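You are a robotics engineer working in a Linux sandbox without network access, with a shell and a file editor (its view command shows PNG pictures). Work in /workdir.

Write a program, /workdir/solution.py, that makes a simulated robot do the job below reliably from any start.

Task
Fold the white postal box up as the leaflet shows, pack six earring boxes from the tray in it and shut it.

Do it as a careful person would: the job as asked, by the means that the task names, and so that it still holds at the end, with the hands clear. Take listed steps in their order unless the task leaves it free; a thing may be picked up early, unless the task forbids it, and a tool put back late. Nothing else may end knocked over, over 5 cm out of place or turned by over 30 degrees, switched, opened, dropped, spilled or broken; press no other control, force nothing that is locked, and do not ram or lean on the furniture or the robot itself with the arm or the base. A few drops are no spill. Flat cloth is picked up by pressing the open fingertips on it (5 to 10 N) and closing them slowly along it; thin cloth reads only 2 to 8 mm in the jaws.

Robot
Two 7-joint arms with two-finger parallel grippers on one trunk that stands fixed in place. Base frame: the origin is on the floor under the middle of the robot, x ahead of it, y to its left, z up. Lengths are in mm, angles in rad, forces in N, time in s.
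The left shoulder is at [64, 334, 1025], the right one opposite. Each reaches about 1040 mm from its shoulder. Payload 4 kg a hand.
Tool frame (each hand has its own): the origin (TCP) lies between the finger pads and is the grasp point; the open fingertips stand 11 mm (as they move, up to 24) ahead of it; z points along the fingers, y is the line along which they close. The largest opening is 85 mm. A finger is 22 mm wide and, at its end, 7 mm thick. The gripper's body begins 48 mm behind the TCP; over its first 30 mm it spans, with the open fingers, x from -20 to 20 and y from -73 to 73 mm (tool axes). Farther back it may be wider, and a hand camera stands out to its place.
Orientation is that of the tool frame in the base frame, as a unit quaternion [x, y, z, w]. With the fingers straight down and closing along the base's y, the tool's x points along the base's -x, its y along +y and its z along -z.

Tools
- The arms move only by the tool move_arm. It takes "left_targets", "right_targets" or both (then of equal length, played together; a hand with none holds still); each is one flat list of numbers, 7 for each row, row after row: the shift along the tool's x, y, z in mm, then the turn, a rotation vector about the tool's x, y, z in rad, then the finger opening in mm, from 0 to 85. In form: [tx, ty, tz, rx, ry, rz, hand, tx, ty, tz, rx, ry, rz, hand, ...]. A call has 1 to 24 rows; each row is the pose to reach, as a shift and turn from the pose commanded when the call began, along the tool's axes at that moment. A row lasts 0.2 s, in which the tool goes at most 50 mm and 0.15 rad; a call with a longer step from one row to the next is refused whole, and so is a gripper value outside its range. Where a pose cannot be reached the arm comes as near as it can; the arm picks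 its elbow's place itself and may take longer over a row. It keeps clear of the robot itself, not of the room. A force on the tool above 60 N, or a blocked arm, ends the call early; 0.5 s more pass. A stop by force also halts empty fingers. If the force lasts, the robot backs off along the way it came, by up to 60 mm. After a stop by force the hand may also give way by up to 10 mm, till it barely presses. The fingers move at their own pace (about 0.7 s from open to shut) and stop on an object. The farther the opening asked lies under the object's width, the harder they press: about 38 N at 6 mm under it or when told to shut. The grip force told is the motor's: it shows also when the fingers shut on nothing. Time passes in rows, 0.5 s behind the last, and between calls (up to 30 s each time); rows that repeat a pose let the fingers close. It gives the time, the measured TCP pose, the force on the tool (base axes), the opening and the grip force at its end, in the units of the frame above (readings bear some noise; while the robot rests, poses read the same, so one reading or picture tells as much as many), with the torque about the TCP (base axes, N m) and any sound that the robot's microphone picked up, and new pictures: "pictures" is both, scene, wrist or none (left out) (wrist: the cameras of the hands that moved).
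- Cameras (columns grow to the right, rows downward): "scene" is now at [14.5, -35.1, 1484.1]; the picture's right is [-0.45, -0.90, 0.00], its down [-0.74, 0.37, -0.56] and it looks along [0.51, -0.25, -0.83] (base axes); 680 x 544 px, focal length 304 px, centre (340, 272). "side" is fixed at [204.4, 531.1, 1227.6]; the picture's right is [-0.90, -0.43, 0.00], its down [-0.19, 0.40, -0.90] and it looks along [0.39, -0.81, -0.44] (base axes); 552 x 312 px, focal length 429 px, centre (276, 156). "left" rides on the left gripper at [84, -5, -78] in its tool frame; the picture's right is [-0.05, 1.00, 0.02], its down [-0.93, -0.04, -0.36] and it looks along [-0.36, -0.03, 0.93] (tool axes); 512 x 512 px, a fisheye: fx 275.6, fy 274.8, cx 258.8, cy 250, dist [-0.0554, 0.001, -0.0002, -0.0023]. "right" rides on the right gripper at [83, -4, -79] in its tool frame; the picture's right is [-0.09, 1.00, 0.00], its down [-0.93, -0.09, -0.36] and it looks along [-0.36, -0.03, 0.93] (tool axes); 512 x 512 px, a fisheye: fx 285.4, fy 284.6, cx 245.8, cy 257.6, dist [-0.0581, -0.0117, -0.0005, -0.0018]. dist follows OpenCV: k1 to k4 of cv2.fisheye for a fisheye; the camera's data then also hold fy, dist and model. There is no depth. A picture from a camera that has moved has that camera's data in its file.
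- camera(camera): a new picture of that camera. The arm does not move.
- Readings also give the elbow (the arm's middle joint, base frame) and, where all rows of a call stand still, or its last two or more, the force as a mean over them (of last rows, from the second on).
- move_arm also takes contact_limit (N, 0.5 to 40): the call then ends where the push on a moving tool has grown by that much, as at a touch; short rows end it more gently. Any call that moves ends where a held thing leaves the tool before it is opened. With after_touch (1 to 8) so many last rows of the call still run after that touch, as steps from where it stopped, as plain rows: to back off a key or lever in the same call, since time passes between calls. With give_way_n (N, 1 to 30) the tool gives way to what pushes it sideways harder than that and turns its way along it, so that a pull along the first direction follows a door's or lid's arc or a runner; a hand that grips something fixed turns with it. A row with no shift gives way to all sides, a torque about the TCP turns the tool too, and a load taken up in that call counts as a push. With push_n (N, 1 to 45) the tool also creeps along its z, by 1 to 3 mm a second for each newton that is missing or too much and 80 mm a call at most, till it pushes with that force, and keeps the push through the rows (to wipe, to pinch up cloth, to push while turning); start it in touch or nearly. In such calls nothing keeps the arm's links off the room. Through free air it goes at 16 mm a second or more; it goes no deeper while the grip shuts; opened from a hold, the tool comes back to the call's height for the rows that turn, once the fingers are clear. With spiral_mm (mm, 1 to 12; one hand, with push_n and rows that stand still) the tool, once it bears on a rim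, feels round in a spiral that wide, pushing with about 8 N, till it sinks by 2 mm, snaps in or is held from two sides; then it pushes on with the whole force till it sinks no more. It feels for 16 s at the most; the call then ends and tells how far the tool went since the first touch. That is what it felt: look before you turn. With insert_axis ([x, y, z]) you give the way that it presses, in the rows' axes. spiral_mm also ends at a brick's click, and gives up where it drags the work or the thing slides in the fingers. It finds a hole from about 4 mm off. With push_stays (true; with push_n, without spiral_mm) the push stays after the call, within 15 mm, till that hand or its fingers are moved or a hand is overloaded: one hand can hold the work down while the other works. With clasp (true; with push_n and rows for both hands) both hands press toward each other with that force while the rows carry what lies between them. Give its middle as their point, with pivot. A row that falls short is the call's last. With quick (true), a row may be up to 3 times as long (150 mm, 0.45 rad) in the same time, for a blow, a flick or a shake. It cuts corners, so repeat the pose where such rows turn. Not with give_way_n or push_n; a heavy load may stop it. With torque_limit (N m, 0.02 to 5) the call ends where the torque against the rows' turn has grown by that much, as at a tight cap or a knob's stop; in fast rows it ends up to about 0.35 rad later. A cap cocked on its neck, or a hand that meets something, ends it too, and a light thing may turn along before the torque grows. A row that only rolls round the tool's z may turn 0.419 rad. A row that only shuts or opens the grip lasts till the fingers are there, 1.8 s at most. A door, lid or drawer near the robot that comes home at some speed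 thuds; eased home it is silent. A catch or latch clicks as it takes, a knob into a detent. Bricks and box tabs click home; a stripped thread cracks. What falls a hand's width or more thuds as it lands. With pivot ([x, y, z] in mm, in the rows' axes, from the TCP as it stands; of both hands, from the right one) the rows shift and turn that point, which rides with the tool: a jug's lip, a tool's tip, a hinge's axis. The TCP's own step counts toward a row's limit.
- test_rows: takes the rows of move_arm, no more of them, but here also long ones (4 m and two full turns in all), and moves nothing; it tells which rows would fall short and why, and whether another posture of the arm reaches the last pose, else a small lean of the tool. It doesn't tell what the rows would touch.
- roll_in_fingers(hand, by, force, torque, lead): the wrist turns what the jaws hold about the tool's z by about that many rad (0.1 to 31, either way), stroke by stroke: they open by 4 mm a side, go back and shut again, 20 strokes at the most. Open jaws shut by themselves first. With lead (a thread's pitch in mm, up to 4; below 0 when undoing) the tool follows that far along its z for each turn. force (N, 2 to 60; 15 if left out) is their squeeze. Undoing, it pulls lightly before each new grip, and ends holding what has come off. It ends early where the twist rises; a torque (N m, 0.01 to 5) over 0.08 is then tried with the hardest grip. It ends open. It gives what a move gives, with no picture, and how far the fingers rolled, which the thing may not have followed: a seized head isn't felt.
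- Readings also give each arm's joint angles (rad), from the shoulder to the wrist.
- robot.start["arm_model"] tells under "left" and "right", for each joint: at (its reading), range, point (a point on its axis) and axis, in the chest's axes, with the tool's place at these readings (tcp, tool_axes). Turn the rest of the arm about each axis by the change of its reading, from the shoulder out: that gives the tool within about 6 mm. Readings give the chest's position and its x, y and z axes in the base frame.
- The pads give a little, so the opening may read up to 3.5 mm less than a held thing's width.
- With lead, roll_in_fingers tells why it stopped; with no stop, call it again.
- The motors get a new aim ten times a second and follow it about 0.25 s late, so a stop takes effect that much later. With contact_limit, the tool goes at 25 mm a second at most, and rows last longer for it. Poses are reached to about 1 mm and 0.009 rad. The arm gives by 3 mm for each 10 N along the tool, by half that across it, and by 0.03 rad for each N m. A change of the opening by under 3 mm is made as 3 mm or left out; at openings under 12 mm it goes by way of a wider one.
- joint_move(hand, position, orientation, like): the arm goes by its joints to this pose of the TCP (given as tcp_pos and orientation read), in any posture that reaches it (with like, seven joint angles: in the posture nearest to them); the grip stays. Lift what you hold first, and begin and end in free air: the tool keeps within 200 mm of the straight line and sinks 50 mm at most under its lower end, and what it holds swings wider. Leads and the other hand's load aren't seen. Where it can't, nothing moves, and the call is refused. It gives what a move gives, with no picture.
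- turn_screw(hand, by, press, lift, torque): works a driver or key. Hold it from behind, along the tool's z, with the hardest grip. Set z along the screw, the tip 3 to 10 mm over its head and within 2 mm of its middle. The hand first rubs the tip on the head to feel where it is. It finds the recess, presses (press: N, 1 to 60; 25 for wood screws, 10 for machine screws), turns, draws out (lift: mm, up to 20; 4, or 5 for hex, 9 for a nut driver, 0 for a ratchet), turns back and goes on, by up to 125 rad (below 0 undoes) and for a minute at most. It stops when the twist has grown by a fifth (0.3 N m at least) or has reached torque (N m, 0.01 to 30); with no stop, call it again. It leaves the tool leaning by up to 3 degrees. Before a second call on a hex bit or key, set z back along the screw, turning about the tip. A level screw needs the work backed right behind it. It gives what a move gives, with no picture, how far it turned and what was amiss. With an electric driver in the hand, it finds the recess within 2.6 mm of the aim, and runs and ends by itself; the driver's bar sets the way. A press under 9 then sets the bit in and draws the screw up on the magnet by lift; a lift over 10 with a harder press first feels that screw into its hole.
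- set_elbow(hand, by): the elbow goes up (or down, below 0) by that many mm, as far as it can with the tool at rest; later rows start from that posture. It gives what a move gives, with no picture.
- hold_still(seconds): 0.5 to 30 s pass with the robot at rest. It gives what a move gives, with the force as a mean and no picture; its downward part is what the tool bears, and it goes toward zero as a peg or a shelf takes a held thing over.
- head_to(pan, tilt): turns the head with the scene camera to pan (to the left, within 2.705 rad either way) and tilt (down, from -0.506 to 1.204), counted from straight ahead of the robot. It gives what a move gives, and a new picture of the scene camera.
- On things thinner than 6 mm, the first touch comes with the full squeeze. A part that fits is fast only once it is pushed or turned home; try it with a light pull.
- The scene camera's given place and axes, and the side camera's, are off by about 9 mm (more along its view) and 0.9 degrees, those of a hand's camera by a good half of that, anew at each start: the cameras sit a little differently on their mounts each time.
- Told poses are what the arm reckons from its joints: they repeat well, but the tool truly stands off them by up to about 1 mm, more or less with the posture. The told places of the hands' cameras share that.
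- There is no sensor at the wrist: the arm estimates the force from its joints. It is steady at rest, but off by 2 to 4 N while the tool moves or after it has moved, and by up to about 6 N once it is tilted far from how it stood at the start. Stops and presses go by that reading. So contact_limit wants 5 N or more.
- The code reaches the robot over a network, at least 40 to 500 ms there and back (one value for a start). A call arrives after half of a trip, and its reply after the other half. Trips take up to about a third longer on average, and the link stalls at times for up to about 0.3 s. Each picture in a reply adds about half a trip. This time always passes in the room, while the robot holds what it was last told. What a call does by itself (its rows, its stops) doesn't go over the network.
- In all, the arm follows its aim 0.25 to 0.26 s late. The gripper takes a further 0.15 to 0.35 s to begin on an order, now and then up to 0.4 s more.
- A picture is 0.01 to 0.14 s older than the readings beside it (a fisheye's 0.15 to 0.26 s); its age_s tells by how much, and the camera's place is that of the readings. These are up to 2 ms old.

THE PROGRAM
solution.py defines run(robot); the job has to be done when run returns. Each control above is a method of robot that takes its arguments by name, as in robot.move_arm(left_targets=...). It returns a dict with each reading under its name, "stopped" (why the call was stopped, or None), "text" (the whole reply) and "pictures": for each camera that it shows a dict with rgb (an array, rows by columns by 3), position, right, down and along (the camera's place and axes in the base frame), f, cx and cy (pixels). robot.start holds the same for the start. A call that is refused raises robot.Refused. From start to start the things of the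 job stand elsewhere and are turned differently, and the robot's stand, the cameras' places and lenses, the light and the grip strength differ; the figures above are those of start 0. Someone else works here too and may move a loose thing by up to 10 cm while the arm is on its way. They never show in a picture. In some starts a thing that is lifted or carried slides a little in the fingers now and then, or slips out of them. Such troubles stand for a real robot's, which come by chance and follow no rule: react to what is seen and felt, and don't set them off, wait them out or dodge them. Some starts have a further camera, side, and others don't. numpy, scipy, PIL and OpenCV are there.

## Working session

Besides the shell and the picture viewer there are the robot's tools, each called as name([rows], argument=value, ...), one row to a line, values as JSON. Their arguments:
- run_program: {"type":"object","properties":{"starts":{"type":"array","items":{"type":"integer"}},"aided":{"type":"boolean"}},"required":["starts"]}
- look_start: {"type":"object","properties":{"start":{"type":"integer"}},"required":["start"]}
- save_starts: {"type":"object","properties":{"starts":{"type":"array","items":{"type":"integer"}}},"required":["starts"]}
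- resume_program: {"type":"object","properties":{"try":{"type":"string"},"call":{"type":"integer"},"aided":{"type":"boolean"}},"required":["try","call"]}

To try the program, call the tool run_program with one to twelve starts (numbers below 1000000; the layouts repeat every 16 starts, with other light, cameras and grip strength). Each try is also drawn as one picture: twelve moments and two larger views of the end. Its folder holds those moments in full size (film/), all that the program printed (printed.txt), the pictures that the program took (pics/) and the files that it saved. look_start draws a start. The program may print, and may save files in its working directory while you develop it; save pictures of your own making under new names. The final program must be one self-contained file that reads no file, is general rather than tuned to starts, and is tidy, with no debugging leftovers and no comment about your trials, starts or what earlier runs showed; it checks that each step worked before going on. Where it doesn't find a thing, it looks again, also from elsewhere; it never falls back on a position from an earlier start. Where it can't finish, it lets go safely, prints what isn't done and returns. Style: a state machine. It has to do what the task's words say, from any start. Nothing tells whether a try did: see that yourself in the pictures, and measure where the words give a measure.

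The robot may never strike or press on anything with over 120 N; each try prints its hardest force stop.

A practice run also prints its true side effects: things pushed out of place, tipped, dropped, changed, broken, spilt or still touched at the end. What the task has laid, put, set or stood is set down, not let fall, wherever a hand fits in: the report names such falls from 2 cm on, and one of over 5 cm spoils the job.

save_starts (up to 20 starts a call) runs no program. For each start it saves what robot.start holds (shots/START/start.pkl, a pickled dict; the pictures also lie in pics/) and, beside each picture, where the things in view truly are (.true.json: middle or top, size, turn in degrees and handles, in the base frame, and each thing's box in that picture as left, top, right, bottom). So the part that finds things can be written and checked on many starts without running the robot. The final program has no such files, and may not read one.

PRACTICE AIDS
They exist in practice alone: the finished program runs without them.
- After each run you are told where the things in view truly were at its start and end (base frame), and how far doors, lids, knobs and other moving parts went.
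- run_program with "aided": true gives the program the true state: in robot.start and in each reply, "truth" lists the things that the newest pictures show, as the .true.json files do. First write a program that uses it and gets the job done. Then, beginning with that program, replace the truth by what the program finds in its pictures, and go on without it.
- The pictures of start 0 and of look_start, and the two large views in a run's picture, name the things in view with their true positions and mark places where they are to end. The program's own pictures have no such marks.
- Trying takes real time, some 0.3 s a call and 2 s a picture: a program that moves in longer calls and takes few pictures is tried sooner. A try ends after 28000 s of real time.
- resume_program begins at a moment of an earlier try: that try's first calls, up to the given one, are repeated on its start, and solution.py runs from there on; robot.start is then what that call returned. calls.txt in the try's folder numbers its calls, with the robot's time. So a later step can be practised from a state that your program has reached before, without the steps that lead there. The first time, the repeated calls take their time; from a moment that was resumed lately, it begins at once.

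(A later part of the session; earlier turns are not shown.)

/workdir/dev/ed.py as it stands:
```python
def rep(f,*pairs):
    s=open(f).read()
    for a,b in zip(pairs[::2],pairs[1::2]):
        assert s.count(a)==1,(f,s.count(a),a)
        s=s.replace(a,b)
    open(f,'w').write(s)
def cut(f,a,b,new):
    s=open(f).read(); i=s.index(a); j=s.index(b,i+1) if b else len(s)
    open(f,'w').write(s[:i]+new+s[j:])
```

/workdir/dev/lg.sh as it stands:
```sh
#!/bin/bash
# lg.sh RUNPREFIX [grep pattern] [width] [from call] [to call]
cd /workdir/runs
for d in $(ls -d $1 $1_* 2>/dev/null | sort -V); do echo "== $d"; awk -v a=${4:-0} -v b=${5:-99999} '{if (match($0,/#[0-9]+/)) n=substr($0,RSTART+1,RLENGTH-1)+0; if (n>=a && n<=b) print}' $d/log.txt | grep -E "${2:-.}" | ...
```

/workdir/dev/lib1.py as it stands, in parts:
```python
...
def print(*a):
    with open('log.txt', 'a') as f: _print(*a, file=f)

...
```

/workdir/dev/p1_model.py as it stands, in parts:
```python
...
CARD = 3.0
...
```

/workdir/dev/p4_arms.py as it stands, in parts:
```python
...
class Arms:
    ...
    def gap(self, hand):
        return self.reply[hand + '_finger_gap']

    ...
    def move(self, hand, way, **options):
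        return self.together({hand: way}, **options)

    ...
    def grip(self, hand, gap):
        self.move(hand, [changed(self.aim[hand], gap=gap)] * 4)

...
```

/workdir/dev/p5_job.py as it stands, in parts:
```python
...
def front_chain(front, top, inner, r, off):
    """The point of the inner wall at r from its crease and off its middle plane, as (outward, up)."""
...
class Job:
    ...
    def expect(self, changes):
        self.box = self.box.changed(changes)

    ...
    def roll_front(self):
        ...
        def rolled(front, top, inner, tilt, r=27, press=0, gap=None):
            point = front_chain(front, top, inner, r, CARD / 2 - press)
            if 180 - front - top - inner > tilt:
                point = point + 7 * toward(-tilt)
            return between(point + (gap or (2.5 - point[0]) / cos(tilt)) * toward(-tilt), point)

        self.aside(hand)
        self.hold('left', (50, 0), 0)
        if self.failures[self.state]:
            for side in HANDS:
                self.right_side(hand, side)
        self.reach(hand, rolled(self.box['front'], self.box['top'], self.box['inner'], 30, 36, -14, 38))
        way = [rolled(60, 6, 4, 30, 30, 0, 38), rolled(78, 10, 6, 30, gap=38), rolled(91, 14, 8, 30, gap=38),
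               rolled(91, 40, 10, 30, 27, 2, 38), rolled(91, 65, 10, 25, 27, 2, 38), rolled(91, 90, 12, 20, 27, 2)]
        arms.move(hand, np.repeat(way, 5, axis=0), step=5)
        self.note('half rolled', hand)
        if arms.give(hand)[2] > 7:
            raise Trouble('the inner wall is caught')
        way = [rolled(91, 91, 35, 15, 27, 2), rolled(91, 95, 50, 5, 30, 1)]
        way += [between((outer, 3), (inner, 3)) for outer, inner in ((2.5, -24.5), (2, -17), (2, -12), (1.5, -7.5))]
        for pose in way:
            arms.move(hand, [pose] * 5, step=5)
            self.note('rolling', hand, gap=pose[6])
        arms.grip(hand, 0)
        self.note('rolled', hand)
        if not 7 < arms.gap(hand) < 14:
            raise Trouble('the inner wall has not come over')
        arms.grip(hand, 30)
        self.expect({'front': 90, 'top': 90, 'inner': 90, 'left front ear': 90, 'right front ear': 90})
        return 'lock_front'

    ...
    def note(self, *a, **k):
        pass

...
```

View /tmp/m.png

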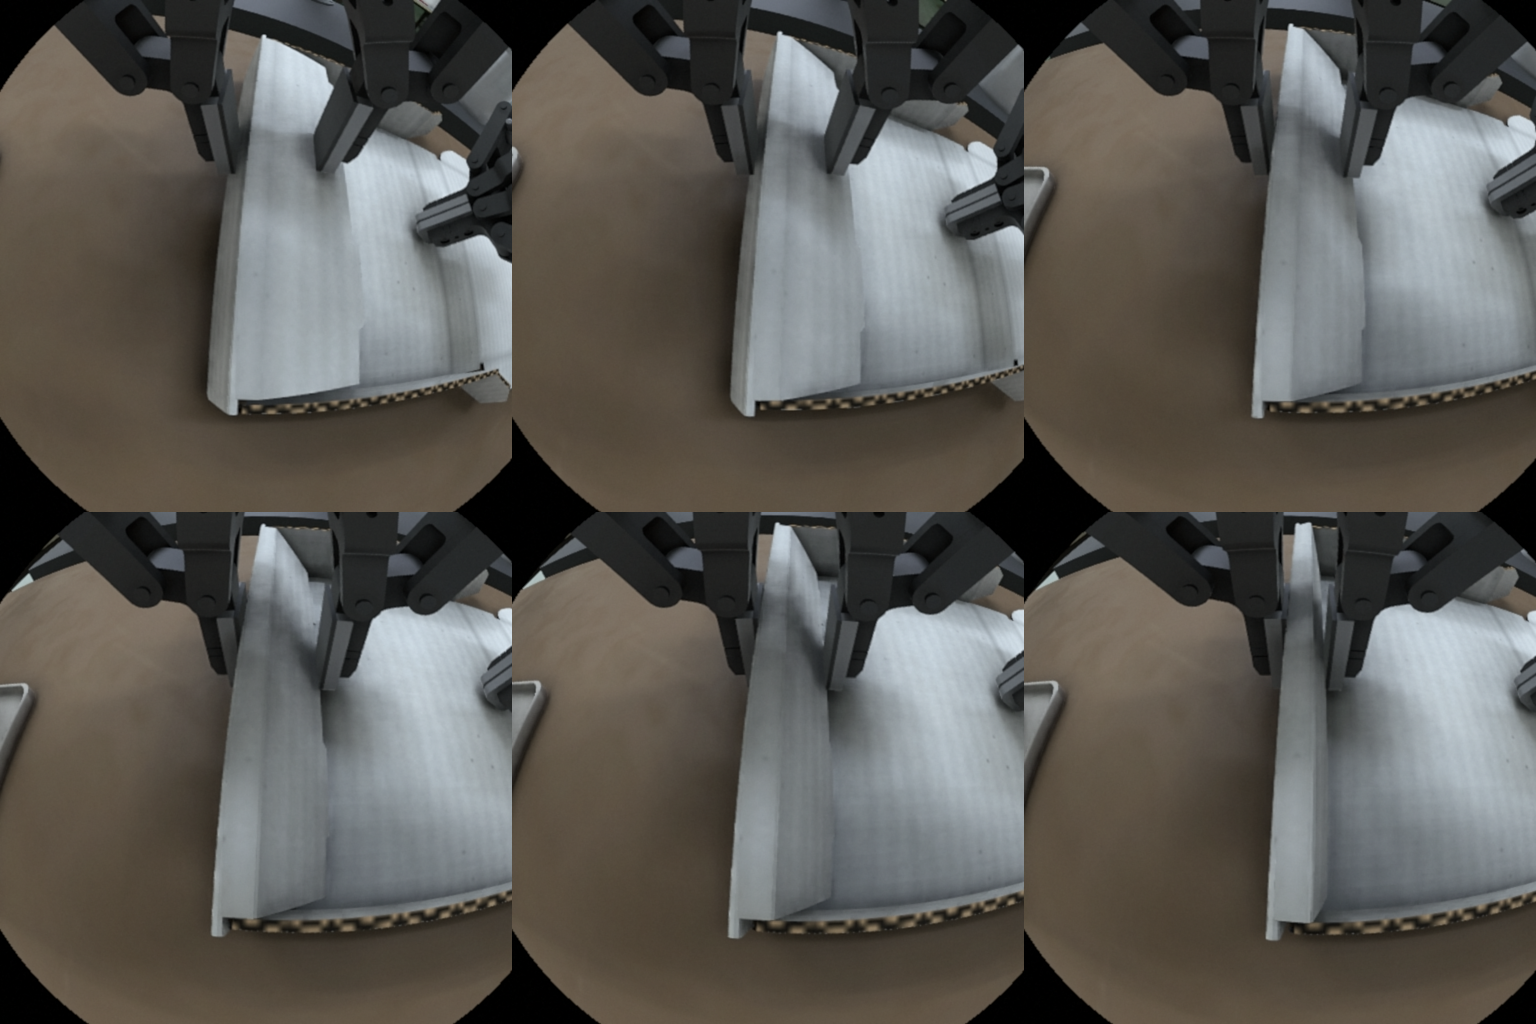

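```bash
cd /workdir/dev; ./lg.sh 057_start127 'note' 220; sed -n '205,214p;240,249p' ../runs/057_start127/calls.txt; cat > peek.py <<'E'
import cv2, numpy as np
def run(robot):
    robot.hold_still(seconds=0.5)
    ims=[]
    for c in ('right','left','scene'):
        r=robot.camera(camera=c); im=np.array(r['pictures'][c]['rgb'])
        if c=='scene':
            p=r['pictures'][c]; d=np.array(robot.start['right_tcp_pos'])-p['position']; z=d@p['along']
            x,y=int(p['cx']+p['f']*(d@p['right'])/z),int(p['cy']+p['f']*(d@p['down'])/z)
            im=cv2.resize(im[max(0,y-80):y+80,max(0,x-80):x+80],(512,512),interpolation=cv2.INTER_CUBIC)
        else: im=im[::-1,::-1]
        ims.append(im)
    cv2.imwrite('peek.png',np.hstack(ims)[:,:,::-1])
    print({k:v for k,v in robot.start.items() if 'gap' in k or 'grip' in k or 'force' in k})
E
cp peek.py ../solution.py
```

```text
== 057_start127
 #249 note: ['stopped in row 4 (right hand): the held thing left the tool; the commanded pose is now the measured one']
 #283 note: ['stopped in row 4 (right hand): the held thing left the tool; the commanded pose is now the measured one']
 #284 note: ['stopped in row 2 (right hand): the held thing left the tool; the commanded pose is now the measured one']
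 #318 note: ['stopped in row 4 (right hand): the held thing left the tool; the commanded pose is now the measured one']
 #321 note: ['heard: thud']
 #350 note: ['stopped in row 4 (right hand): the held thing left the tool; the commanded pose is now the measured one']
205 430.6 s move_arm
206 431.8 s move_arm
207 432.6 s move_arm
208 437.9 s move_arm
209 443.3 s move_arm
210 446.0 s move_arm
211 451.4 s move_arm
212 454.6 s move_arm
213 456.0 s move_arm
214 457.4 s move_arm
240 506.5 s move_arm
241 507.7 s move_arm
242 508.4 s move_arm
243 513.8 s move_arm
244 519.2 s move_arm
245 522.2 s move_arm
246 527.6 s move_arm
247 530.8 s move_arm
248 537.0 s move_arm
249 538.7 s move_arm
```

resume_program(try="057_start127", call=213, aided=true)

```text
start 127: the program ran to its end; ended at 457 s after 4 calls; force stops 0; side effects: post box is still touched; post box front is still touched; post box inner is still touched; picture: runs/059_start127/film.png
truly, at the start (base frame, mm): white postal box middle [435.0, 22.0, 749.0], turned -40.0 degrees; earring box middle [477.0, -218.0, 760.0], turned 115.0 degrees; white postal box inside top [436.0, 23.0, 751.0], turned -40.0 degrees; earring box middle [611.0, -289.0, 760.0], turned 38.0 degrees; earring box middle [532.0, -298.0, 760.0], turned 164.0 degrees; earring box middle [467.0, -283.0, 760.0], turned -119.0 degrees; earring box middle [546.0, -224.0, 760.0], turned -74.0 degrees; earring box middle [608.0, -222.0, 760.0], turned -31.0 degrees; white postal box left side middle [350.0, 92.0, 749.0], turned to 0.0 degrees (shut 90.0, open 0.0); white postal box front wall middle [379.0, -46.0, 749.0], turned to -0.0 degrees (shut 90.0, open 0.0); white postal box left front ear middle [294.0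, 24.0, 749.0], turned to 0.0 degrees (shut 90.0, open 0.0); white postal box wall top middle [365.0, -62.0, 749.0], turned to -0.0 degrees (shut 90.0, open 0.0); white postal box inner wall middle [351.0, -79.0, 749.0], turned to 0.0 degrees (shut 90.0, open 0.0); white postal box back wall middle [491.0, 90.0, 749.0], turned to -0.0 degrees (shut 90.0, open 0.0); white postal box left back ear middle [406.0, 159.0, 749.0], turned to 0.0 degrees (shut 90.0, open 0.0); white postal box right side middle [520.0, -48.0, 749.0], turned to 0.0 degrees (shut 90.0, open 0.0)
truly, at the end (base frame, mm): white postal box middle [421.0, 24.0, 750.0], turned 4.0 degrees; earring box middle [477.0, -218.0, 760.0], turned 115.0 degrees; white postal box inside top [421.0, 25.0, 751.0], turned 4.0 degrees; earring box middle [611.0, -289.0, 760.0], turned 38.0 degrees; earring box middle [532.0, -298.0, 760.0], turned 164.0 degrees; earring box middle [467.0, -283.0, 760.0], turned -119.0 degrees; earring box middle [546.0, -224.0, 760.0], turned -74.0 degrees; earring box middle [608.0, -222.0, 760.0], turned -31.0 degrees; white postal box inner wall middle [425.0, -31.0, 778.0], turned to 77.1 degrees (shut 90.0, open 0.0); white postal box front wall middle [426.0, -47.0, 768.0], turned to 83.0 degrees (shut 90.0, open 0.0); white postal box wall top middle [426.0, -47.0, 789.0], turned to 63.6 degrees (shut 90.0, open 0.0); white postal box back wall middle [414.0, 111.0, 750.0], turned to 0.2 degrees (shut 90.0, open 0.0); white postal box right front ear middle [494.0, -37.0, 767.0], turned to 89.2 degrees (shut 90.0, open 0.0); white postal box left front ear middle [358.0, -47.0, 767.0], turned to 89.2 degrees (shut 90.0, open 0.0); white postal box right back ear middle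 [516.0, 115.0, 768.0], turned to -30.9 degrees (shut 90.0, open 0.0); white postal box left back ear middle [312.0, 99.0, 768.0], turned to -34.7 degrees (shut 90.0, open 0.0)
truly, parts that move: white postal box left side turns from 90 (shut) to 0 (open) degrees: 0 at the start, 0 to 89.7 on the way, 89.7 at the end; white postal box front wall turns from 90 (shut) to 0 (open) degrees: -0 at the start, -0 to 91.3 on the way, 83 at the end; white postal box left front ear turns from 90 (shut) to 0 (open) degrees: 0 at the start, 0 to 103.5 on the way, 89.2 at the end; white postal box wall top turns from 90 (shut) to 0 (open) degrees: -0 at the start, -0 to 87.2 on the way, 63.6 at the end; white postal box inner wall turns from 90 (shut) to 0 (open) degrees: 0 at the start, 0 to 77.1 on the way, 77.1 at the end; white postal box back wall turns from 90 (shut) to 0 (open) degrees: -0 at the start, -0 to 0.2 on the way, 0.2 at the end; white postal box left back ear turns from 90 (shut) to 0 (open) degrees: 0 at the start, -34.7 to 0 on the way, -34.7 at the end; white postal box right side turns from 90 (shut) to 0 (open) degrees: 0 at the start, 0 to 91.9 on the way, 91.9 at the end
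{'left_ft_force': [-0.2, 0.4, 40.8], 'left_mean force': [-0.2, 0.54, 40.93], 'left_finger_gap': 0.0, 'left_grip_force': 10.6, 'right_ft_force': [0.6, 9.1, 0.0], 'right_mean force': [0.77, 9.4, -0.01], 'right_finger_gap': 33.6, 'right_grip_force': 15.4}
```

resume_program(try="057_start127", call=248, aided=true)

```text
start 127: the program ran to its end; ended at 538 s after 4 calls; force stops 0; side effects: post box is still touched; post box roll is still touched; post box inner is still touched; picture: runs/060_start127/film.png
truly, at the start (base frame, mm): white postal box middle [435.0, 22.0, 749.0], turned -40.0 degrees; earring box middle [477.0, -218.0, 760.0], turned 115.0 degrees; white postal box inside top [436.0, 23.0, 751.0], turned -40.0 degrees; earring box middle [611.0, -289.0, 760.0], turned 38.0 degrees; earring box middle [532.0, -298.0, 760.0], turned 164.0 degrees; earring box middle [467.0, -283.0, 760.0], turned -119.0 degrees; earring box middle [546.0, -224.0, 760.0], turned -74.0 degrees; earring box middle [608.0, -222.0, 760.0], turned -31.0 degrees; white postal box left side middle [350.0, 92.0, 749.0], turned to 0.0 degrees (shut 90.0, open 0.0); white postal box front wall middle [379.0, -46.0, 749.0], turned to -0.0 degrees (shut 90.0, open 0.0); white postal box left front ear middle [294.0, 24.0, 749.0], turned to 0.0 degrees (shut 90.0, open 0.0); white postal box wall top middle [365.0, -62.0, 749.0], turned to -0.0 degrees (shut 90.0, open 0.0); white postal box inner wall middle [351.0, -79.0, 749.0], turned to 0.0 degrees (shut 90.0, open 0.0); white postal box back wall middle [491.0, 90.0, 749.0], turned to -0.0 degrees (shut 90.0, open 0.0); white postal box left back ear middle [406.0, 159.0, 749.0], turned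 to 0.0 degrees (shut 90.0, open 0.0); white postal box right side middle [520.0, -48.0, 749.0], turned to 0.0 degrees (shut 90.0, open 0.0)
truly, at the end (base frame, mm): white postal box middle [421.0, 23.0, 749.0], turned 4.0 degrees; earring box middle [477.0, -218.0, 760.0], turned 115.0 degrees; white postal box inside top [421.0, 25.0, 751.0], turned 4.0 degrees; earring box middle [611.0, -289.0, 760.0], turned 38.0 degrees; earring box middle [532.0, -298.0, 760.0], turned 164.0 degrees; earring box middle [467.0, -283.0, 760.0], turned -119.0 degrees; earring box middle [546.0, -224.0, 760.0], turned -74.0 degrees; earring box middle [608.0, -222.0, 760.0], turned -31.0 degrees; white postal box inner wall middle [425.0, -29.0, 774.0], turned to 57.7 degrees (shut 90.0, open 0.0); white postal box wall top middle [427.0, -45.0, 787.0], turned to 83.6 degrees (shut 90.0, open 0.0); white postal box front wall middle [427.0, -47.0, 768.0], turned to 85.7 degrees (shut 90.0, open 0.0); white postal box back wall middle [415.0, 111.0, 749.0], turned to 0.0 degrees (shut 90.0, open 0.0); white postal box right front ear middle [495.0, -37.0, 768.0], turned to 89.2 degrees (shut 90.0, open 0.0); white postal box right back ear middle [517.0, 115.0, 768.0], turned to -30.9 degrees (shut 90.0, open 0.0); white postal box left back ear middle [312.0, 99.0, 768.0], turned to -34.7 degrees (shut 90.0, open 0.0); white postal box right side middle [513.0, 30.0, 768.0], turned to 89.8 degrees (shut 90.0, open 0.0)
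truly, parts that move: white postal box left side turns from 90 (shut) to 0 (open) degrees: 0 at the start, 0 to 92 on the way, 90 at the end; white postal box front wall turns from 90 (shut) to 0 (open) degrees: -0 at the start, -0 to 90.7 on the way, 85.7 at the end; white postal box left front ear turns from 90 (shut) to 0 (open) degrees: 0 at the start, 0 to 0 on the way, 0 at the end; white postal box wall top turns from 90 (shut) to 0 (open) degrees: -0 at the start, -0 to 83.6 on the way, 83.6 at the end; white postal box inner wall turns from 90 (shut) to 0 (open) degrees: 0 at the start, 0 to 75 on the way, 57.7 at the end; white postal box back wall turns from 90 (shut) to 0 (open) degrees: -0 at the start, -0 to 0.2 on the way, 0 at the end; white postal box left back ear turns from 90 (shut) to 0 (open) degrees: 0 at the start, -34.7 to 0 on the way, -34.7 at the end; white postal box right side turns from 90 (shut) to 0 (open) degrees: 0 at the start, 0 to 91.9 on the way, 89.8 at the end
{'left_ft_force': [-0.8, 2.8, 41.2], 'left_mean force': [-0.78, 2.8, 41.19], 'left_finger_gap': 0.0, 'left_grip_force': 10.6, 'right_ft_force': [-0.3, 3.9, 4.5], 'right_mean force': [-0.24, 3.84, 4.49], 'right_finger_gap': 57.2, 'right_grip_force': 3.3}
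```

```bash
cd /workdir/runs; python -c "
import cv2,numpy as np
cv2.imwrite('/tmp/m.png',np.vstack([cv2.imread(f'0{n}_start127/peek.png') for n in (59,60)]))"
```

```text
(no output)
```

View /tmp/m.png

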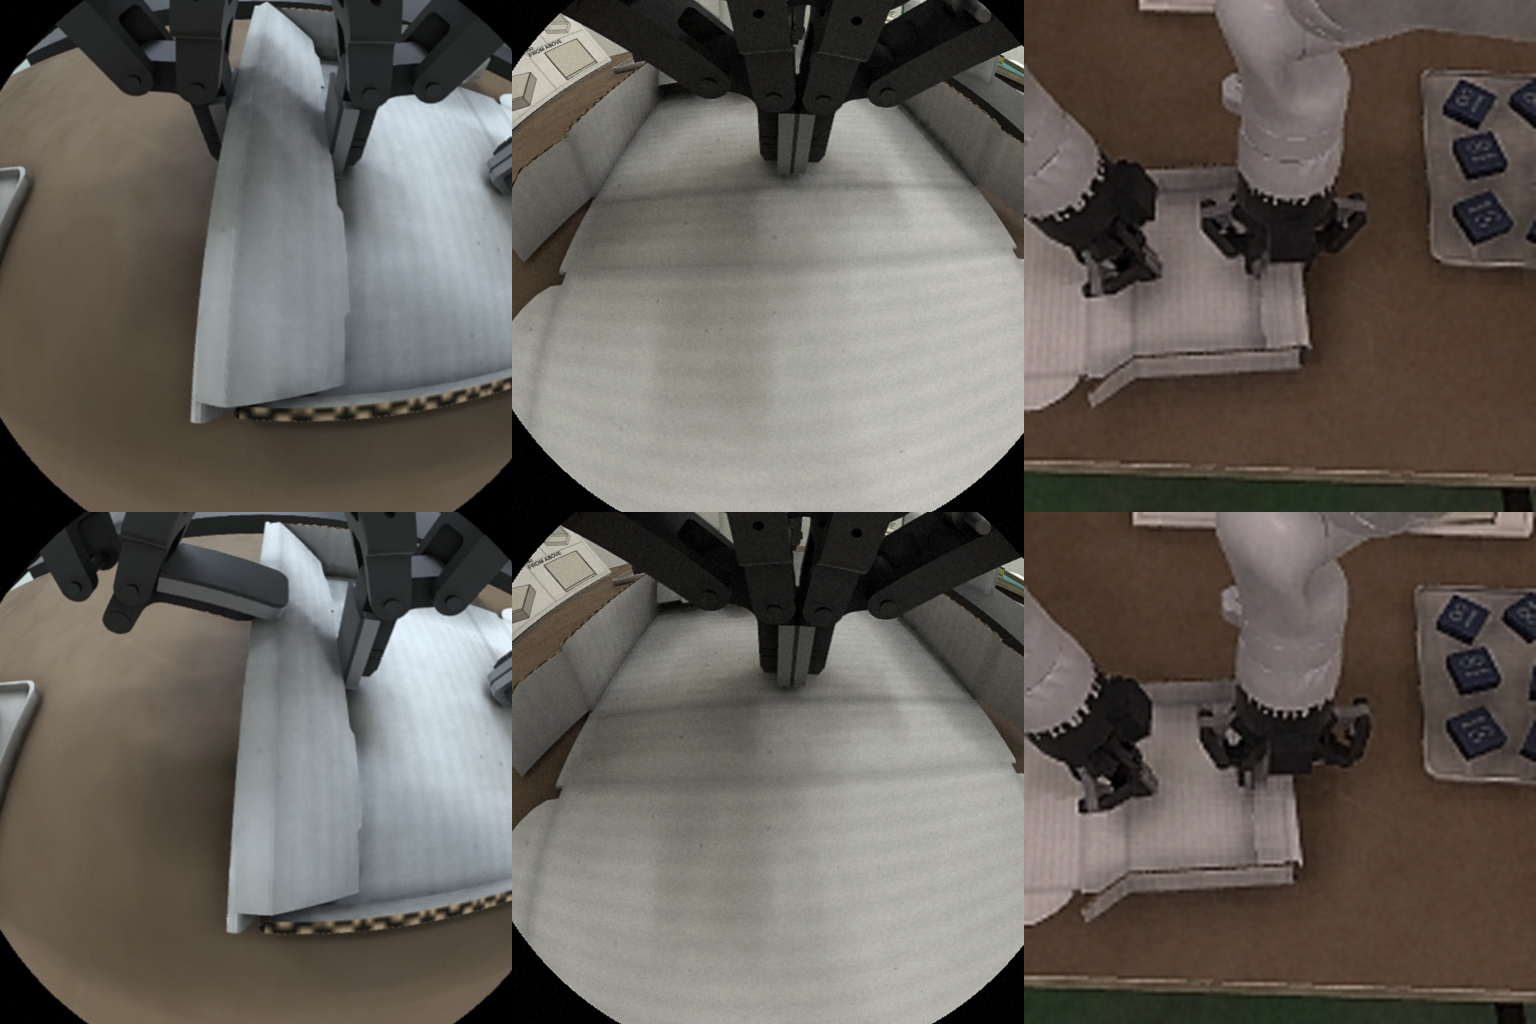

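```bash
cd /workdir/dev; python - <<'E'
from ed import *
cut('p5_job.py','''        way = [rolled(91, 91, 35, 15, 27, 2), rolled(91, 95, 50, 5, 30, 1)]''','''        if not 7 < arms.gap(hand) < 14:''','''        way = [rolled(91, 91, 35, 15, 25, 2), rolled(91, 95, 50, 8, 25, 2), rolled(91, 95, 65, 0, 26, 2), rolled(91, 88, 85, 0, 27, 2)]
        for pose in way:
            arms.move(hand, [pose] * 5, step=5)
            self.note('rolling', hand, gap=pose[6])
        self.expect({'inner': 45})
        arms.grip(hand, 0)
        self.note('rolled', hand, force=arms.reply['right_grip_force'])
''')
rep('p5_job.py','''            point = front_chain(front, top, inner, r, CARD / 2 - press)
''','''            top, inner = max(top, self.box['top']), max(inner, self.box['inner'])
            point = front_chain(front, top, inner, r, CARD / 2 - press)
''','''        self.note('half rolled', hand)
''','''        self.note('half rolled', hand)
        self.expect({'top': 50})
''')
E
./build.py --maxt 0 --resume 057_start127 roll_front --resume 057_start23 roll_front --stop fold_back_ears
```

```text
057_start127 resume at call 194
057_start23 resume at call 170
```

resume_program(try="057_start127", call=194, aided=true)

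```text
start 127: the program ran to its end; ended at 457 s after 21 calls; force stops 0; side effects: post box is still touched; post box inner is still touched; picture: runs/061_start127/film.png
truly, at the start (base frame, mm): white postal box middle [435.0, 22.0, 749.0], turned -40.0 degrees; earring box middle [477.0, -218.0, 760.0], turned 115.0 degrees; white postal box inside top [436.0, 23.0, 751.0], turned -40.0 degrees; earring box middle [611.0, -289.0, 760.0], turned 38.0 degrees; earring box middle [532.0, -298.0, 760.0], turned 164.0 degrees; earring box middle [467.0, -283.0, 760.0], turned -119.0 degrees; earring box middle [546.0, -224.0, 760.0], turned -74.0 degrees; earring box middle [608.0, -222.0, 760.0], turned -31.0 degrees; white postal box left side middle [350.0, 92.0, 749.0], turned to 0.0 degrees (shut 90.0, open 0.0); white postal box front wall middle [379.0, -46.0, 749.0], turned to -0.0 degrees (shut 90.0, open 0.0); white postal box left front ear middle [294.0, 24.0, 749.0], turned to 0.0 degrees (shut 90.0, open 0.0); white postal box wall top middle [365.0, -62.0, 749.0], turned to -0.0 degrees (shut 90.0, open 0.0); white postal box inner wall middle [351.0, -79.0, 749.0], turned to 0.0 degrees (shut 90.0, open 0.0); white postal box back wall middle [491.0, 90.0, 749.0], turned to -0.0 degrees (shut 90.0, open 0.0); white postal box left back ear middle [406.0, 159.0, 749.0], turned to 0.0 degrees (shut 90.0, open 0.0); white postal box right side middle [520.0, -48.0, 749.0], turned to 0.0 degrees (shut 90.0, open 0.0)
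truly, at the end (base frame, mm): white postal box middle [422.0, 25.0, 749.0], turned 5.0 degrees; earring box middle [477.0, -218.0, 760.0], turned 115.0 degrees; white postal box inside top [422.0, 27.0, 751.0], turned 5.0 degrees; earring box middle [611.0, -289.0, 760.0], turned 38.0 degrees; earring box middle [532.0, -298.0, 760.0], turned 164.0 degrees; earring box middle [467.0, -283.0, 760.0], turned -119.0 degrees; earring box middle [546.0, -224.0, 760.0], turned -74.0 degrees; earring box middle [608.0, -222.0, 760.0], turned -31.0 degrees; white postal box wall top middle [427.0, -46.0, 790.0], turned to 28.3 degrees (shut 90.0, open 0.0); white postal box inner wall middle [426.0, -34.0, 807.0], turned to 13.7 degrees (shut 90.0, open 0.0); white postal box front wall middle [427.0, -45.0, 768.0], turned to 84.6 degrees (shut 90.0, open 0.0); white postal box back wall middle [415.0, 113.0, 749.0], turned to 0.0 degrees (shut 90.0, open 0.0); white postal box right front ear middle [495.0, -33.0, 768.0], turned to 94.3 degrees (shut 90.0, open 0.0); white postal box left front ear middle [358.0, -43.0, 768.0], turned to 96.0 degrees (shut 90.0, open 0.0); white postal box left back ear middle [312.0, 100.0, 768.0], turned to -34.7 degrees (shut 90.0, open 0.0); white postal box right back ear middle [517.0, 117.0, 768.0], turned to -30.9 degrees (shut 90.0, open 0.0)
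truly, parts that move: white postal box left side turns from 90 (shut) to 0 (open) degrees: 0 at the start, 0 to 89.7 on the way, 89.7 at the end; white postal box front wall turns from 90 (shut) to 0 (open) degrees: -0 at the start, -0 to 90.9 on the way, 84.6 at the end; white postal box left front ear turns from 90 (shut) to 0 (open) degrees: 0 at the start, 0 to 96 on the way, 96 at the end; white postal box wall top turns from 90 (shut) to 0 (open) degrees: -0 at the start, -0 to 28.3 on the way, 28.3 at the end; white postal box inner wall turns from 90 (shut) to 0 (open) degrees: 0 at the start, 0 to 13.7 on the way, 13.7 at the end; white postal box back wall turns from 90 (shut) to 0 (open) degrees: -0 at the start, -0 to -0 on the way, 0 at the end; white postal box left back ear turns from 90 (shut) to 0 (open) degrees: 0 at the start, -34.7 to 0 on the way, -34.7 at the end; white postal box right side turns from 90 (shut) to 0 (open) degrees: 0 at the start, 0 to 89.9 on the way, 89.9 at the end
roll_front: the inner wall has not come over
```

resume_program(try="057_start23", call=170, aided=true)

```text
start 23: the program ran to its end; ended at 406 s after 22 calls; force stops 0; side effects: post box is still touched; post box front is still touched; post box inner is still touched; picture: runs/062_start23/film.png
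truly, at the start (base frame, mm): white postal box middle [608.0, -100.0, 734.0], turned 5.0 degrees; earring box middle [533.0, -395.0, 744.0], turned 91.0 degrees; white postal box inside top [607.0, -98.0, 735.0], turned 5.0 degrees; earring box middle [530.0, -317.0, 744.0], turned -156.0 degrees; earring box middle [599.0, -316.0, 744.0], turned -173.0 degrees; earring box middle [590.0, -392.0, 744.0], turned 79.0 degrees; earring box middle [684.0, -392.0, 744.0], turned 172.0 degrees; earring box middle [656.0, -300.0, 744.0], turned 166.0 degrees; spray bottle trigger middle [210.0, -706.0, 978.0], turned to -0.0 degrees (shut 0.0, open 20.0); white postal box left lid wing middle [492.0, 63.0, 734.0], turned to 0.0 degrees (shut 90.0, open 0.0); white postal box left back ear middle [491.0, -23.0, 734.0], turned to 0.0 degrees (shut 90.0, open 0.0); white postal box left side middle [498.0, -110.0, 734.0], turned to 0.0 degrees (shut 90.0, open 0.0); spray bottle middle [177.0, -689.0, 887.0], turned 153.0 degrees; white postal box lid middle [593.0, 70.0, 734.0], turned to -0.0 degrees (shut 90.0, open 0.0); white postal box back wall middle [600.0, -13.0, 734.0], turned to -0.0 degrees (shut 90.0, open 0.0); white postal box lid flap middle [586.0, 147.0, 734.0], turned to 0.0 degrees (shut 90.0, open 0.0)
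truly, at the end (base frame, mm): white postal box middle [545.0, -62.0, 734.0], turned -2.0 degrees; earring box middle [533.0, -395.0, 744.0], turned 91.0 degrees; white postal box inside top [545.0, -60.0, 735.0], turned -2.0 degrees; earring box middle [530.0, -317.0, 744.0], turned -156.0 degrees; earring box middle [599.0, -316.0, 744.0], turned -173.0 degrees; earring box middle [590.0, -392.0, 744.0], turned 79.0 degrees; earring box middle [684.0, -392.0, 744.0], turned 172.0 degrees; earring box middle [656.0, -300.0, 744.0], turned 166.0 degrees; white postal box wall top middle [542.0, -128.0, 770.0], turned to 97.6 degrees (shut 90.0, open 0.0); white postal box inner wall middle [543.0, -117.0, 754.0], turned to 57.5 degrees (shut 90.0, open 0.0); white postal box front wall middle [542.0, -131.0, 753.0], turned to 88.8 degrees (shut 90.0, open 0.0); white postal box back wall middle [549.0, 26.0, 734.0], turned to 0.1 degrees (shut 90.0, open 0.0); white postal box right front ear middle [611.0, -131.0, 752.0], turned to 89.4 degrees (shut 90.0, open 0.0); white postal box left front ear middle [474.0, -124.0, 752.0], turned to 90.8 degrees (shut 90.0, open 0.0); white postal box right back ear middle [645.0, 20.0, 752.0], turned to -13.0 degrees (shut 90.0, open 0.0); white postal box left back ear middle [446.0, 25.0, 752.0], turned to -34.5 degrees (shut 90.0, open 0.0)
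truly, parts that move: spray bottle trigger turns from 0 (shut) to 20 (open) degrees: -0 at the start, -0 to -0 on the way, -0 at the end; white postal box left lid wing turns from 90 (shut) to 0 (open) degrees: 0 at the start, 0 to 0 on the way, 0 at the end; white postal box left back ear turns from 90 (shut) to 0 (open) degrees: 0 at the start, -64.3 to 0 on the way, -34.5 at the end; white postal box left side turns from 90 (shut) to 0 (open) degrees: 0 at the start, 0 to 155.9 on the way, 89.4 at the end; white postal box lid turns from 90 (shut) to 0 (open) degrees: -0 at the start, -0.1 to -0 on the way, -0.1 at the end; white postal box back wall turns from 90 (shut) to 0 (open) degrees: -0 at the start, -0 to 0.1 on the way, 0.1 at the end; white postal box lid flap turns from 90 (shut) to 0 (open) degrees: 0 at the start, 0 to 0 on the way, 0 at the end; white postal box left front ear turns from 90 (shut) to 0 (open) degrees: 0 at the start, -64.3 to 162.7 on the way, 90.8 at the end
roll_front: the inner wall has not come over
```

```bash
cd /workdir/dev; ./lg.sh 061 'roll|lock' 220;  ./lg.sh 062 'roll|lock' 220
```

```text
== 061_start127
#194 STATE name=roll_front Q [0.2 0.1 0.4 1.8 -0.1 1.3 -0.8] [0.6 0.3 -0.2 1.7 0.1 1.1 -0.9] ERR 0.1,0.3,-0.3 || {x=421 y=26 z=748 yaw=95 lfe=96 inner=1.40 ls=89.7 top=1.40 front=39.7 rfe=94.3 lbe=-34.7}
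#210 half rolled | r [-53.4 -1.3 27.3] e=[1.2 0.5 1.9] f=[-0.9 -0.3 5 ] g=69.6 || {x=422 y=25 top=6.9 inner=5.7 front=90.9}
#211 rolling gap=29.8 | r [-56.4 -1.1 22.2] e=[1.1 0.8 3.2] f=[-0.7 -0.2 7.5] g=72 || {top=8.5 inner=7.3}
#212 rolling gap=22.9 | r [-58.3 -1.5 20 ] e=[1.4 2 4.7] f=[-1.1 1.2 9.4] g=72 || {top=12 inner=10.6}
#213 rolling gap=17.1 | r [-60 -1.2 17.5] e=[0.9 3 4.4] f=[-0.1 1.9 9.7] g=72 || {top=19.1 inner=13.7}
#214 rolling gap=11.5 | r [-61.5 -1.4 17.6] e=[1.1 4.3 5.9] f=[-0.8 3 11.9] g=72 || {top=21.5 front=88.4}
#215 rolled force=0.60 | r [-62.5 -1.6 16.5] e=[1.3 3.4 4.8] f=[-0.2 2.4 9.6] g=72 || {top=28.2 front=84.6}
 at [('roll_front', 1280)]
== 062_start23
#170 STATE name=roll_front Q [0 0.1 0.2 1.8 -0 1.3 -0.9] [0.5 0.4 0 1.7 -0 1 -0.5] ERR 0.1,-0,-0.4 || {x=544 y=-60 z=732 yaw=88 lfe=97 inner=1.50 ls=89.4 top=1.40 front=40.4 lbe=-34.5 rfe=93.5 rs=87}
#186 half rolled | r [-54.4 -1.3 31.3] e=[1.3 -0.6 5.9] f=[-2.7 -2.7 10.9] g=39.2 || {x=545 y=-62 top=81.1 inner=13.3 front=91.4 rfe=104.4 lfe=104.5}
#188 rolling gap=29.8 | r [-58 -2 21.3] e=[2 -1 2.4] f=[-0.4 -3 7.5] g=29.6 || {top=92.8 inner=29.6 rfe=95.1 lfe=96.3}
#189 rolling gap=22.9 | r [-60.7 -2 18 ] e=[2 -0.7 2.7] f=[0.9 -2.4 7.3] g=24.4 || {top=98 inner=41.2 rfe=92.9 lfe=93.4}
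#190 rolling gap=17.1 | r [-63.2 -2 16.9] e=[1.9 -0.3 3.8] f=[-1.2 -1.6 9.8] g=19.6 || {inner=54.4 rfe=91.9}
#191 rolling gap=11.5 | r [-64.2 -2 16.7] e=[2 1.5 5 ] f=[-1.5 -0.1 13 ] g=18.9 || {inner=57.2 front=89 rfe=89.5 lfe=91}
#192 rolled force=29 | r [-64.4 -2 17.1] e=[2 1.3 5.4] f=[-2.3 -0.1 13.9] g=18.9
 at [('roll_front', 1280)]
```

```bash
cd /workdir/dev; python - <<'E'
from ed import *
cut('p5_job.py','''        way = [rolled(60, 6, 4, 30, 30, 0, 38)''','''        self.note('half rolled', hand)''','''        way = [rolled(60, 6, 4, 36, 30, 0, 38), rolled(78, 10, 6, 46, gap=38), rolled(91, 14, 8, 52, gap=38),
               rolled(91, 40, 10, 42, 27, 2, 38), rolled(91, 65, 10, 28, 27, 2, 38), rolled(91, 90, 12, 20, 27, 2)]
        for pose in way:
            arms.move(hand, [pose] * 2, step=5)
            self.note('rolling', hand, gap=pose[6])
''')
rep('p5_job.py','''rolled(91, 91, 35, 15, 25, 2), rolled(91, 95, 50, 8, 25, 2), rolled(91, 95, 65, 0, 26, 2), rolled(91, 88, 85, 0, 27, 2)]''',
'''rolled(91, 91, 35, 15, 27, 2), rolled(91, 95, 50, 8, 27, 2), rolled(91, 92, 68, 0, 26, 2), rolled(91, 78, 95, 0, 24, 2)]''')
E
./build.py --maxt 0 --resume 057_start127 roll_front --resume 057_start23 roll_front --stop fold_back_ears
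```

```text
057_start127 resume at call 194
057_start23 resume at call 170
```

resume_program(try="057_start127", call=194, aided=true)

```text
start 127: the program ran to its end; ended at 453 s after 24 calls; force stops 0; side effects: post box is still touched; post box front is still touched; post box inner is still touched; picture: runs/063_start127/film.png
truly, at the start (base frame, mm): white postal box middle [435.0, 22.0, 749.0], turned -40.0 degrees; earring box middle [477.0, -218.0, 760.0], turned 115.0 degrees; white postal box inside top [436.0, 23.0, 751.0], turned -40.0 degrees; earring box middle [611.0, -289.0, 760.0], turned 38.0 degrees; earring box middle [532.0, -298.0, 760.0], turned 164.0 degrees; earring box middle [467.0, -283.0, 760.0], turned -119.0 degrees; earring box middle [546.0, -224.0, 760.0], turned -74.0 degrees; earring box middle [608.0, -222.0, 760.0], turned -31.0 degrees; white postal box left side middle [350.0, 92.0, 749.0], turned to 0.0 degrees (shut 90.0, open 0.0); white postal box front wall middle [379.0, -46.0, 749.0], turned to -0.0 degrees (shut 90.0, open 0.0); white postal box left front ear middle [294.0, 24.0, 749.0], turned to 0.0 degrees (shut 90.0, open 0.0); white postal box wall top middle [365.0, -62.0, 749.0], turned to -0.0 degrees (shut 90.0, open 0.0); white postal box inner wall middle [351.0, -79.0, 749.0], turned to 0.0 degrees (shut 90.0, open 0.0); white postal box back wall middle [491.0, 90.0, 749.0], turned to -0.0 degrees (shut 90.0, open 0.0); white postal box left back ear middle [406.0, 159.0, 749.0], turned to 0.0 degrees (shut 90.0, open 0.0); white postal box right side middle [520.0, -48.0, 749.0], turned to 0.0 degrees (shut 90.0, open 0.0)
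truly, at the end (base frame, mm): white postal box middle [422.0, 25.0, 750.0], turned 5.0 degrees; earring box middle [477.0, -218.0, 760.0], turned 115.0 degrees; white postal box inside top [422.0, 27.0, 751.0], turned 5.0 degrees; earring box middle [611.0, -289.0, 760.0], turned 38.0 degrees; earring box middle [532.0, -298.0, 760.0], turned 164.0 degrees; earring box middle [467.0, -283.0, 760.0], turned -119.0 degrees; earring box middle [546.0, -224.0, 760.0], turned -74.0 degrees; earring box middle [608.0, -222.0, 760.0], turned -31.0 degrees; white postal box wall top middle [427.0, -41.0, 787.0], turned to 96.6 degrees (shut 90.0, open 0.0); white postal box inner wall middle [426.0, -31.0, 770.0], turned to 59.8 degrees (shut 90.0, open 0.0); white postal box front wall middle [427.0, -45.0, 769.0], turned to 88.2 degrees (shut 90.0, open 0.0); white postal box back wall middle [415.0, 112.0, 749.0], turned to 0.3 degrees (shut 90.0, open 0.0); white postal box left front ear middle [359.0, -46.0, 768.0], turned to 89.4 degrees (shut 90.0, open 0.0); white postal box right front ear middle [495.0, -35.0, 768.0], turned to 89.4 degrees (shut 90.0, open 0.0); white postal box left back ear middle [313.0, 100.0, 768.0], turned to -34.7 degrees (shut 90.0, open 0.0); white postal box right back ear middle [517.0, 117.0, 768.0], turned to -30.9 degrees (shut 90.0, open 0.0)
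truly, parts that move: white postal box left side turns from 90 (shut) to 0 (open) degrees: 0 at the start, 0 to 89.7 on the way, 89.7 at the end; white postal box front wall turns from 90 (shut) to 0 (open) degrees: -0 at the start, -0 to 91.7 on the way, 88.2 at the end; white postal box left front ear turns from 90 (shut) to 0 (open) degrees: 0 at the start, 0 to 109.6 on the way, 89.4 at the end; white postal box wall top turns from 90 (shut) to 0 (open) degrees: -0 at the start, -0 to 98.2 on the way, 96.6 at the end; white postal box inner wall turns from 90 (shut) to 0 (open) degrees: 0 at the start, 0 to 59.8 on the way, 59.8 at the end; white postal box back wall turns from 90 (shut) to 0 (open) degrees: -0 at the start, -0 to 0.3 on the way, 0.3 at the end; white postal box left back ear turns from 90 (shut) to 0 (open) degrees: 0 at the start, -34.7 to 0 on the way, -34.7 at the end; white postal box right side turns from 90 (shut) to 0 (open) degrees: 0 at the start, 0 to 89.9 on the way, 89.9 at the end
roll_front: the inner wall has not come over
```

resume_program(try="057_start23", call=170, aided=true)

```text
start 23: the program ran to its end; ended at 404 s after 25 calls; force stops 0; side effects: post box is still touched; post box front is still touched; post box inner is still touched; picture: runs/064_start23/film.png
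truly, at the start (base frame, mm): white postal box middle [608.0, -100.0, 734.0], turned 5.0 degrees; earring box middle [533.0, -395.0, 744.0], turned 91.0 degrees; white postal box inside top [607.0, -98.0, 735.0], turned 5.0 degrees; earring box middle [530.0, -317.0, 744.0], turned -156.0 degrees; earring box middle [599.0, -316.0, 744.0], turned -173.0 degrees; earring box middle [590.0, -392.0, 744.0], turned 79.0 degrees; earring box middle [684.0, -392.0, 744.0], turned 172.0 degrees; earring box middle [656.0, -300.0, 744.0], turned 166.0 degrees; spray bottle trigger middle [210.0, -706.0, 978.0], turned to -0.0 degrees (shut 0.0, open 20.0); white postal box left lid wing middle [492.0, 63.0, 734.0], turned to 0.0 degrees (shut 90.0, open 0.0); white postal box left back ear middle [491.0, -23.0, 734.0], turned to 0.0 degrees (shut 90.0, open 0.0); white postal box left side middle [498.0, -110.0, 734.0], turned to 0.0 degrees (shut 90.0, open 0.0); spray bottle middle [177.0, -689.0, 887.0], turned 153.0 degrees; white postal box lid middle [593.0, 70.0, 734.0], turned to -0.0 degrees (shut 90.0, open 0.0); white postal box back wall middle [600.0, -13.0, 734.0], turned to -0.0 degrees (shut 90.0, open 0.0); white postal box lid flap middle [586.0, 147.0, 734.0], turned to 0.0 degrees (shut 90.0, open 0.0)
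truly, at the end (base frame, mm): white postal box middle [545.0, -62.0, 734.0], turned -2.0 degrees; earring box middle [533.0, -395.0, 744.0], turned 91.0 degrees; white postal box inside top [545.0, -60.0, 735.0], turned -2.0 degrees; earring box middle [530.0, -317.0, 744.0], turned -156.0 degrees; earring box middle [599.0, -316.0, 744.0], turned -173.0 degrees; earring box middle [590.0, -392.0, 744.0], turned 79.0 degrees; earring box middle [684.0, -392.0, 744.0], turned 172.0 degrees; earring box middle [656.0, -300.0, 744.0], turned 166.0 degrees; white postal box wall top middle [543.0, -129.0, 771.0], turned to 97.5 degrees (shut 90.0, open 0.0); white postal box inner wall middle [543.0, -117.0, 754.0], turned to 58.1 degrees (shut 90.0, open 0.0); white postal box front wall middle [542.0, -132.0, 753.0], turned to 88.4 degrees (shut 90.0, open 0.0); white postal box back wall middle [549.0, 26.0, 734.0], turned to 0.1 degrees (shut 90.0, open 0.0); white postal box right front ear middle [611.0, -131.0, 752.0], turned to 90.4 degrees (shut 90.0, open 0.0); white postal box left front ear middle [475.0, -125.0, 751.0], turned to 90.5 degrees (shut 90.0, open 0.0); white postal box right back ear middle [645.0, 20.0, 752.0], turned to -13.0 degrees (shut 90.0, open 0.0); white postal box left back ear middle [446.0, 25.0, 753.0], turned to -34.5 degrees (shut 90.0, open 0.0)
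truly, parts that move: spray bottle trigger turns from 0 (shut) to 20 (open) degrees: -0 at the start, -0 to -0 on the way, -0 at the end; white postal box left lid wing turns from 90 (shut) to 0 (open) degrees: 0 at the start, 0 to 0 on the way, 0 at the end; white postal box left back ear turns from 90 (shut) to 0 (open) degrees: 0 at the start, -34.5 to 0 on the way, -34.5 at the end; white postal box left side turns from 90 (shut) to 0 (open) degrees: 0 at the start, 0 to 89.4 on the way, 89.4 at the end; white postal box lid turns from 90 (shut) to 0 (open) degrees: -0 at the start, -0.1 to -0 on the way, -0.1 at the end; white postal box back wall turns from 90 (shut) to 0 (open) degrees: -0 at the start, -0 to 0.1 on the way, 0.1 at the end; white postal box lid flap turns from 90 (shut) to 0 (open) degrees: 0 at the start, 0 to 0 on the way, 0 at the end; white postal box left front ear turns from 90 (shut) to 0 (open) degrees: 97 at the start, 90.5 to 110.3 on the way, 90.5 at the end
roll_front: the inner wall has not come over
```

```bash
cd /workdir/dev; ./lg.sh 063 'roll|lock' 220;  ./lg.sh 064 'roll|lock' 220
```

```text
== 063_start127
#194 STATE name=roll_front Q [0.2 0.1 0.4 1.8 -0.1 1.3 -0.8] [0.6 0.3 -0.2 1.7 0.1 1.1 -0.9] ERR 0.1,0.3,-0.3 || {x=421 y=26 z=748 yaw=95 lfe=96 inner=1.40 ls=89.7 top=1.40 front=39.7 rfe=94.3 lbe=-34.7}
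#208 rolling gap=38 | r [-123.3 -1.1 52.3] e=[1.2 -0.5 0.8] f=[-0.3 -2.4 5.2] g=38 || {y=25 front=63.2}
#209 rolling gap=38 | r [-95 -0.1 51.6] e=[0.2 -0.5 -0.4] f=[-0.8 -0.7 2.4] g=37.6 || {inner=4.3 top=5.2 front=81}
#210 rolling gap=38 | r [-75 -0.8 49.5] e=[0.9 -1.3 0.2] f=[0 -3.5 3.8] g=38.4 || {x=422 inner=8.1 top=10.9 front=91.1 rfe=96.5}
#211 rolling gap=38 | r [-58.4 -1 47.9] e=[1.1 -1.1 1 ] f=[0.7 -3.1 5.7] g=40.4 || {inner=11.8 top=33.8 rfe=109.1 lfe=109.3}
#212 rolling gap=38 | r [-53.9 -0.9 39.1] e=[0.9 -0.5 1 ] f=[-0.6 -3.4 6.7] g=40.4 || {top=61.4}
#213 rolling gap=37.6 | r [-53.3 -1.1 29.7] e=[1.1 0.7 4.3] f=[-1.2 -0.2 11.1] g=40 || {top=85}
#213 half rolled | r [-53.3 -1.1 29.7] e=[1.1 0.7 4.3] f=[-1.2 -0.2 11.1] g=40
#214 rolling gap=31.5 | r [-55.7 -1.1 23.6] e=[1.1 0.6 6 ] f=[-1 -3 13.7] g=34 || {inner=37.3 rfe=101.4 lfe=101.4}
#215 rolling gap=24 | r [-61.3 -0.8 14.3] e=[1 -1.7 0.8] f=[0.7 -3.9 5.8] g=20.4 || {top=98.2 front=90.1 inner=54.8 lfe=92.5 rfe=92.5}
#216 rolling gap=17.1 | r [-62.1 -0.4 13.4] e=[0.3 0.9 -0 ] f=[-1.3 1.5 1.8] g=20.8 || {inner=56.2 lfe=91.5 rfe=91.5}
#217 rolling gap=11 | r [-62.9 -0.3 14.3] e=[0 3.1 -1.4] f=[-0.2 6 -2.3] g=20 || {top=97 inner=59.2 front=88.2 lfe=89.4 rfe=89.4}
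#218 rolled force=18.3 | r [-63.2 -0.4 14.7] e=[0.1 2.8 -1 ] f=[0.2 5.5 -1.8] g=20
 at [('roll_front', 1282)]
== 064_start23
#170 STATE name=roll_front Q [0 0.1 0.2 1.8 -0 1.3 -0.9] [0.5 0.4 0 1.7 -0 1 -0.5] ERR 0.1,-0,-0.4 || {x=544 y=-60 z=732 yaw=88 lfe=97 inner=1.50 ls=89.4 top=1.40 front=40.4 lbe=-34.5 rfe=93.5 rs=87}
#184 rolling gap=38 | r [-123.2 -0.3 52.5] e=[0.3 -0.6 1.1] f=[-1.9 -1.7 3.7] g=38.1 || {x=545 front=63.8}
#185 rolling gap=38 | r [-95.8 -0.3 52.2] e=[0.2 -1.2 0.1] f=[0.9 -0.7 -0.5] g=38.1 || {y=-62 inner=4 top=4.9 front=81}
#186 rolling gap=38 | r [-76.1 -0.6 49.9] e=[0.5 -2.5 0.6] f=[-0.6 -4 2.3] g=38.5 || {inner=8 top=10.6 front=91.1 rfe=96.6}
#187 rolling gap=38 | r [-58.7 -1 49 ] e=[1 -1.5 2.1] f=[1.2 -4.8 3.4] g=39.6 || {inner=11.9 top=33.3 lfe=109.2 rfe=109}
#188 rolling gap=38 | r [-55.5 -1 40.3] e=[0.9 -2.2 2.2] f=[1.1 -3.2 5 ] g=38.5 || {top=60.5 rfe=109.9}
#189 rolling gap=37.6 | r [-54.4 -1.3 32.2] e=[1.2 -0.6 6.8] f=[-1.1 -3.4 11.4] g=39.6 || {top=79.7 lfe=110.3}
#189 half rolled | r [-54.4 -1.3 32.2] e=[1.2 -0.6 6.8] f=[-1.1 -3.4 11.4] g=39.6
#190 rolling gap=31.5 | r [-56.6 -1.3 29.2] e=[1.3 -0.3 11.7] f=[-4.8 -5.1 20.7] g=33.7 || {top=73.1 inner=35.1 rfe=108.3}
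#192 rolling gap=24 | r [-60.3 -1.8 19.2] e=[1.8 -0.8 5.7] f=[-0.9 -4.1 11.9] g=24.8 || {top=98.9 inner=36.6 rfe=94.5 lfe=94.6}
#193 rolling gap=17.1 | r [-63.5 -1.9 17.8] e=[1.9 -0.6 4.4] f=[1.6 -3 9.4] g=19.6 || {inner=53.4 rfe=92.8 lfe=93}
#194 rolling gap=11 | r [-64.3 -2 17.8] e=[2.1 1.6 2.1] f=[3.3 -0.6 5.4] g=18.9 || {inner=56.1 front=89.3 rfe=91.1 lfe=91.6}
#195 rolled force=30.1 | r [-64.9 -2 17.9] e=[2 1 2.2] f=[2.4 -1 5.1] g=18.5 || {top=97.5 inner=58.1 lfe=90.5}
 at [('roll_front', 1282)]
```

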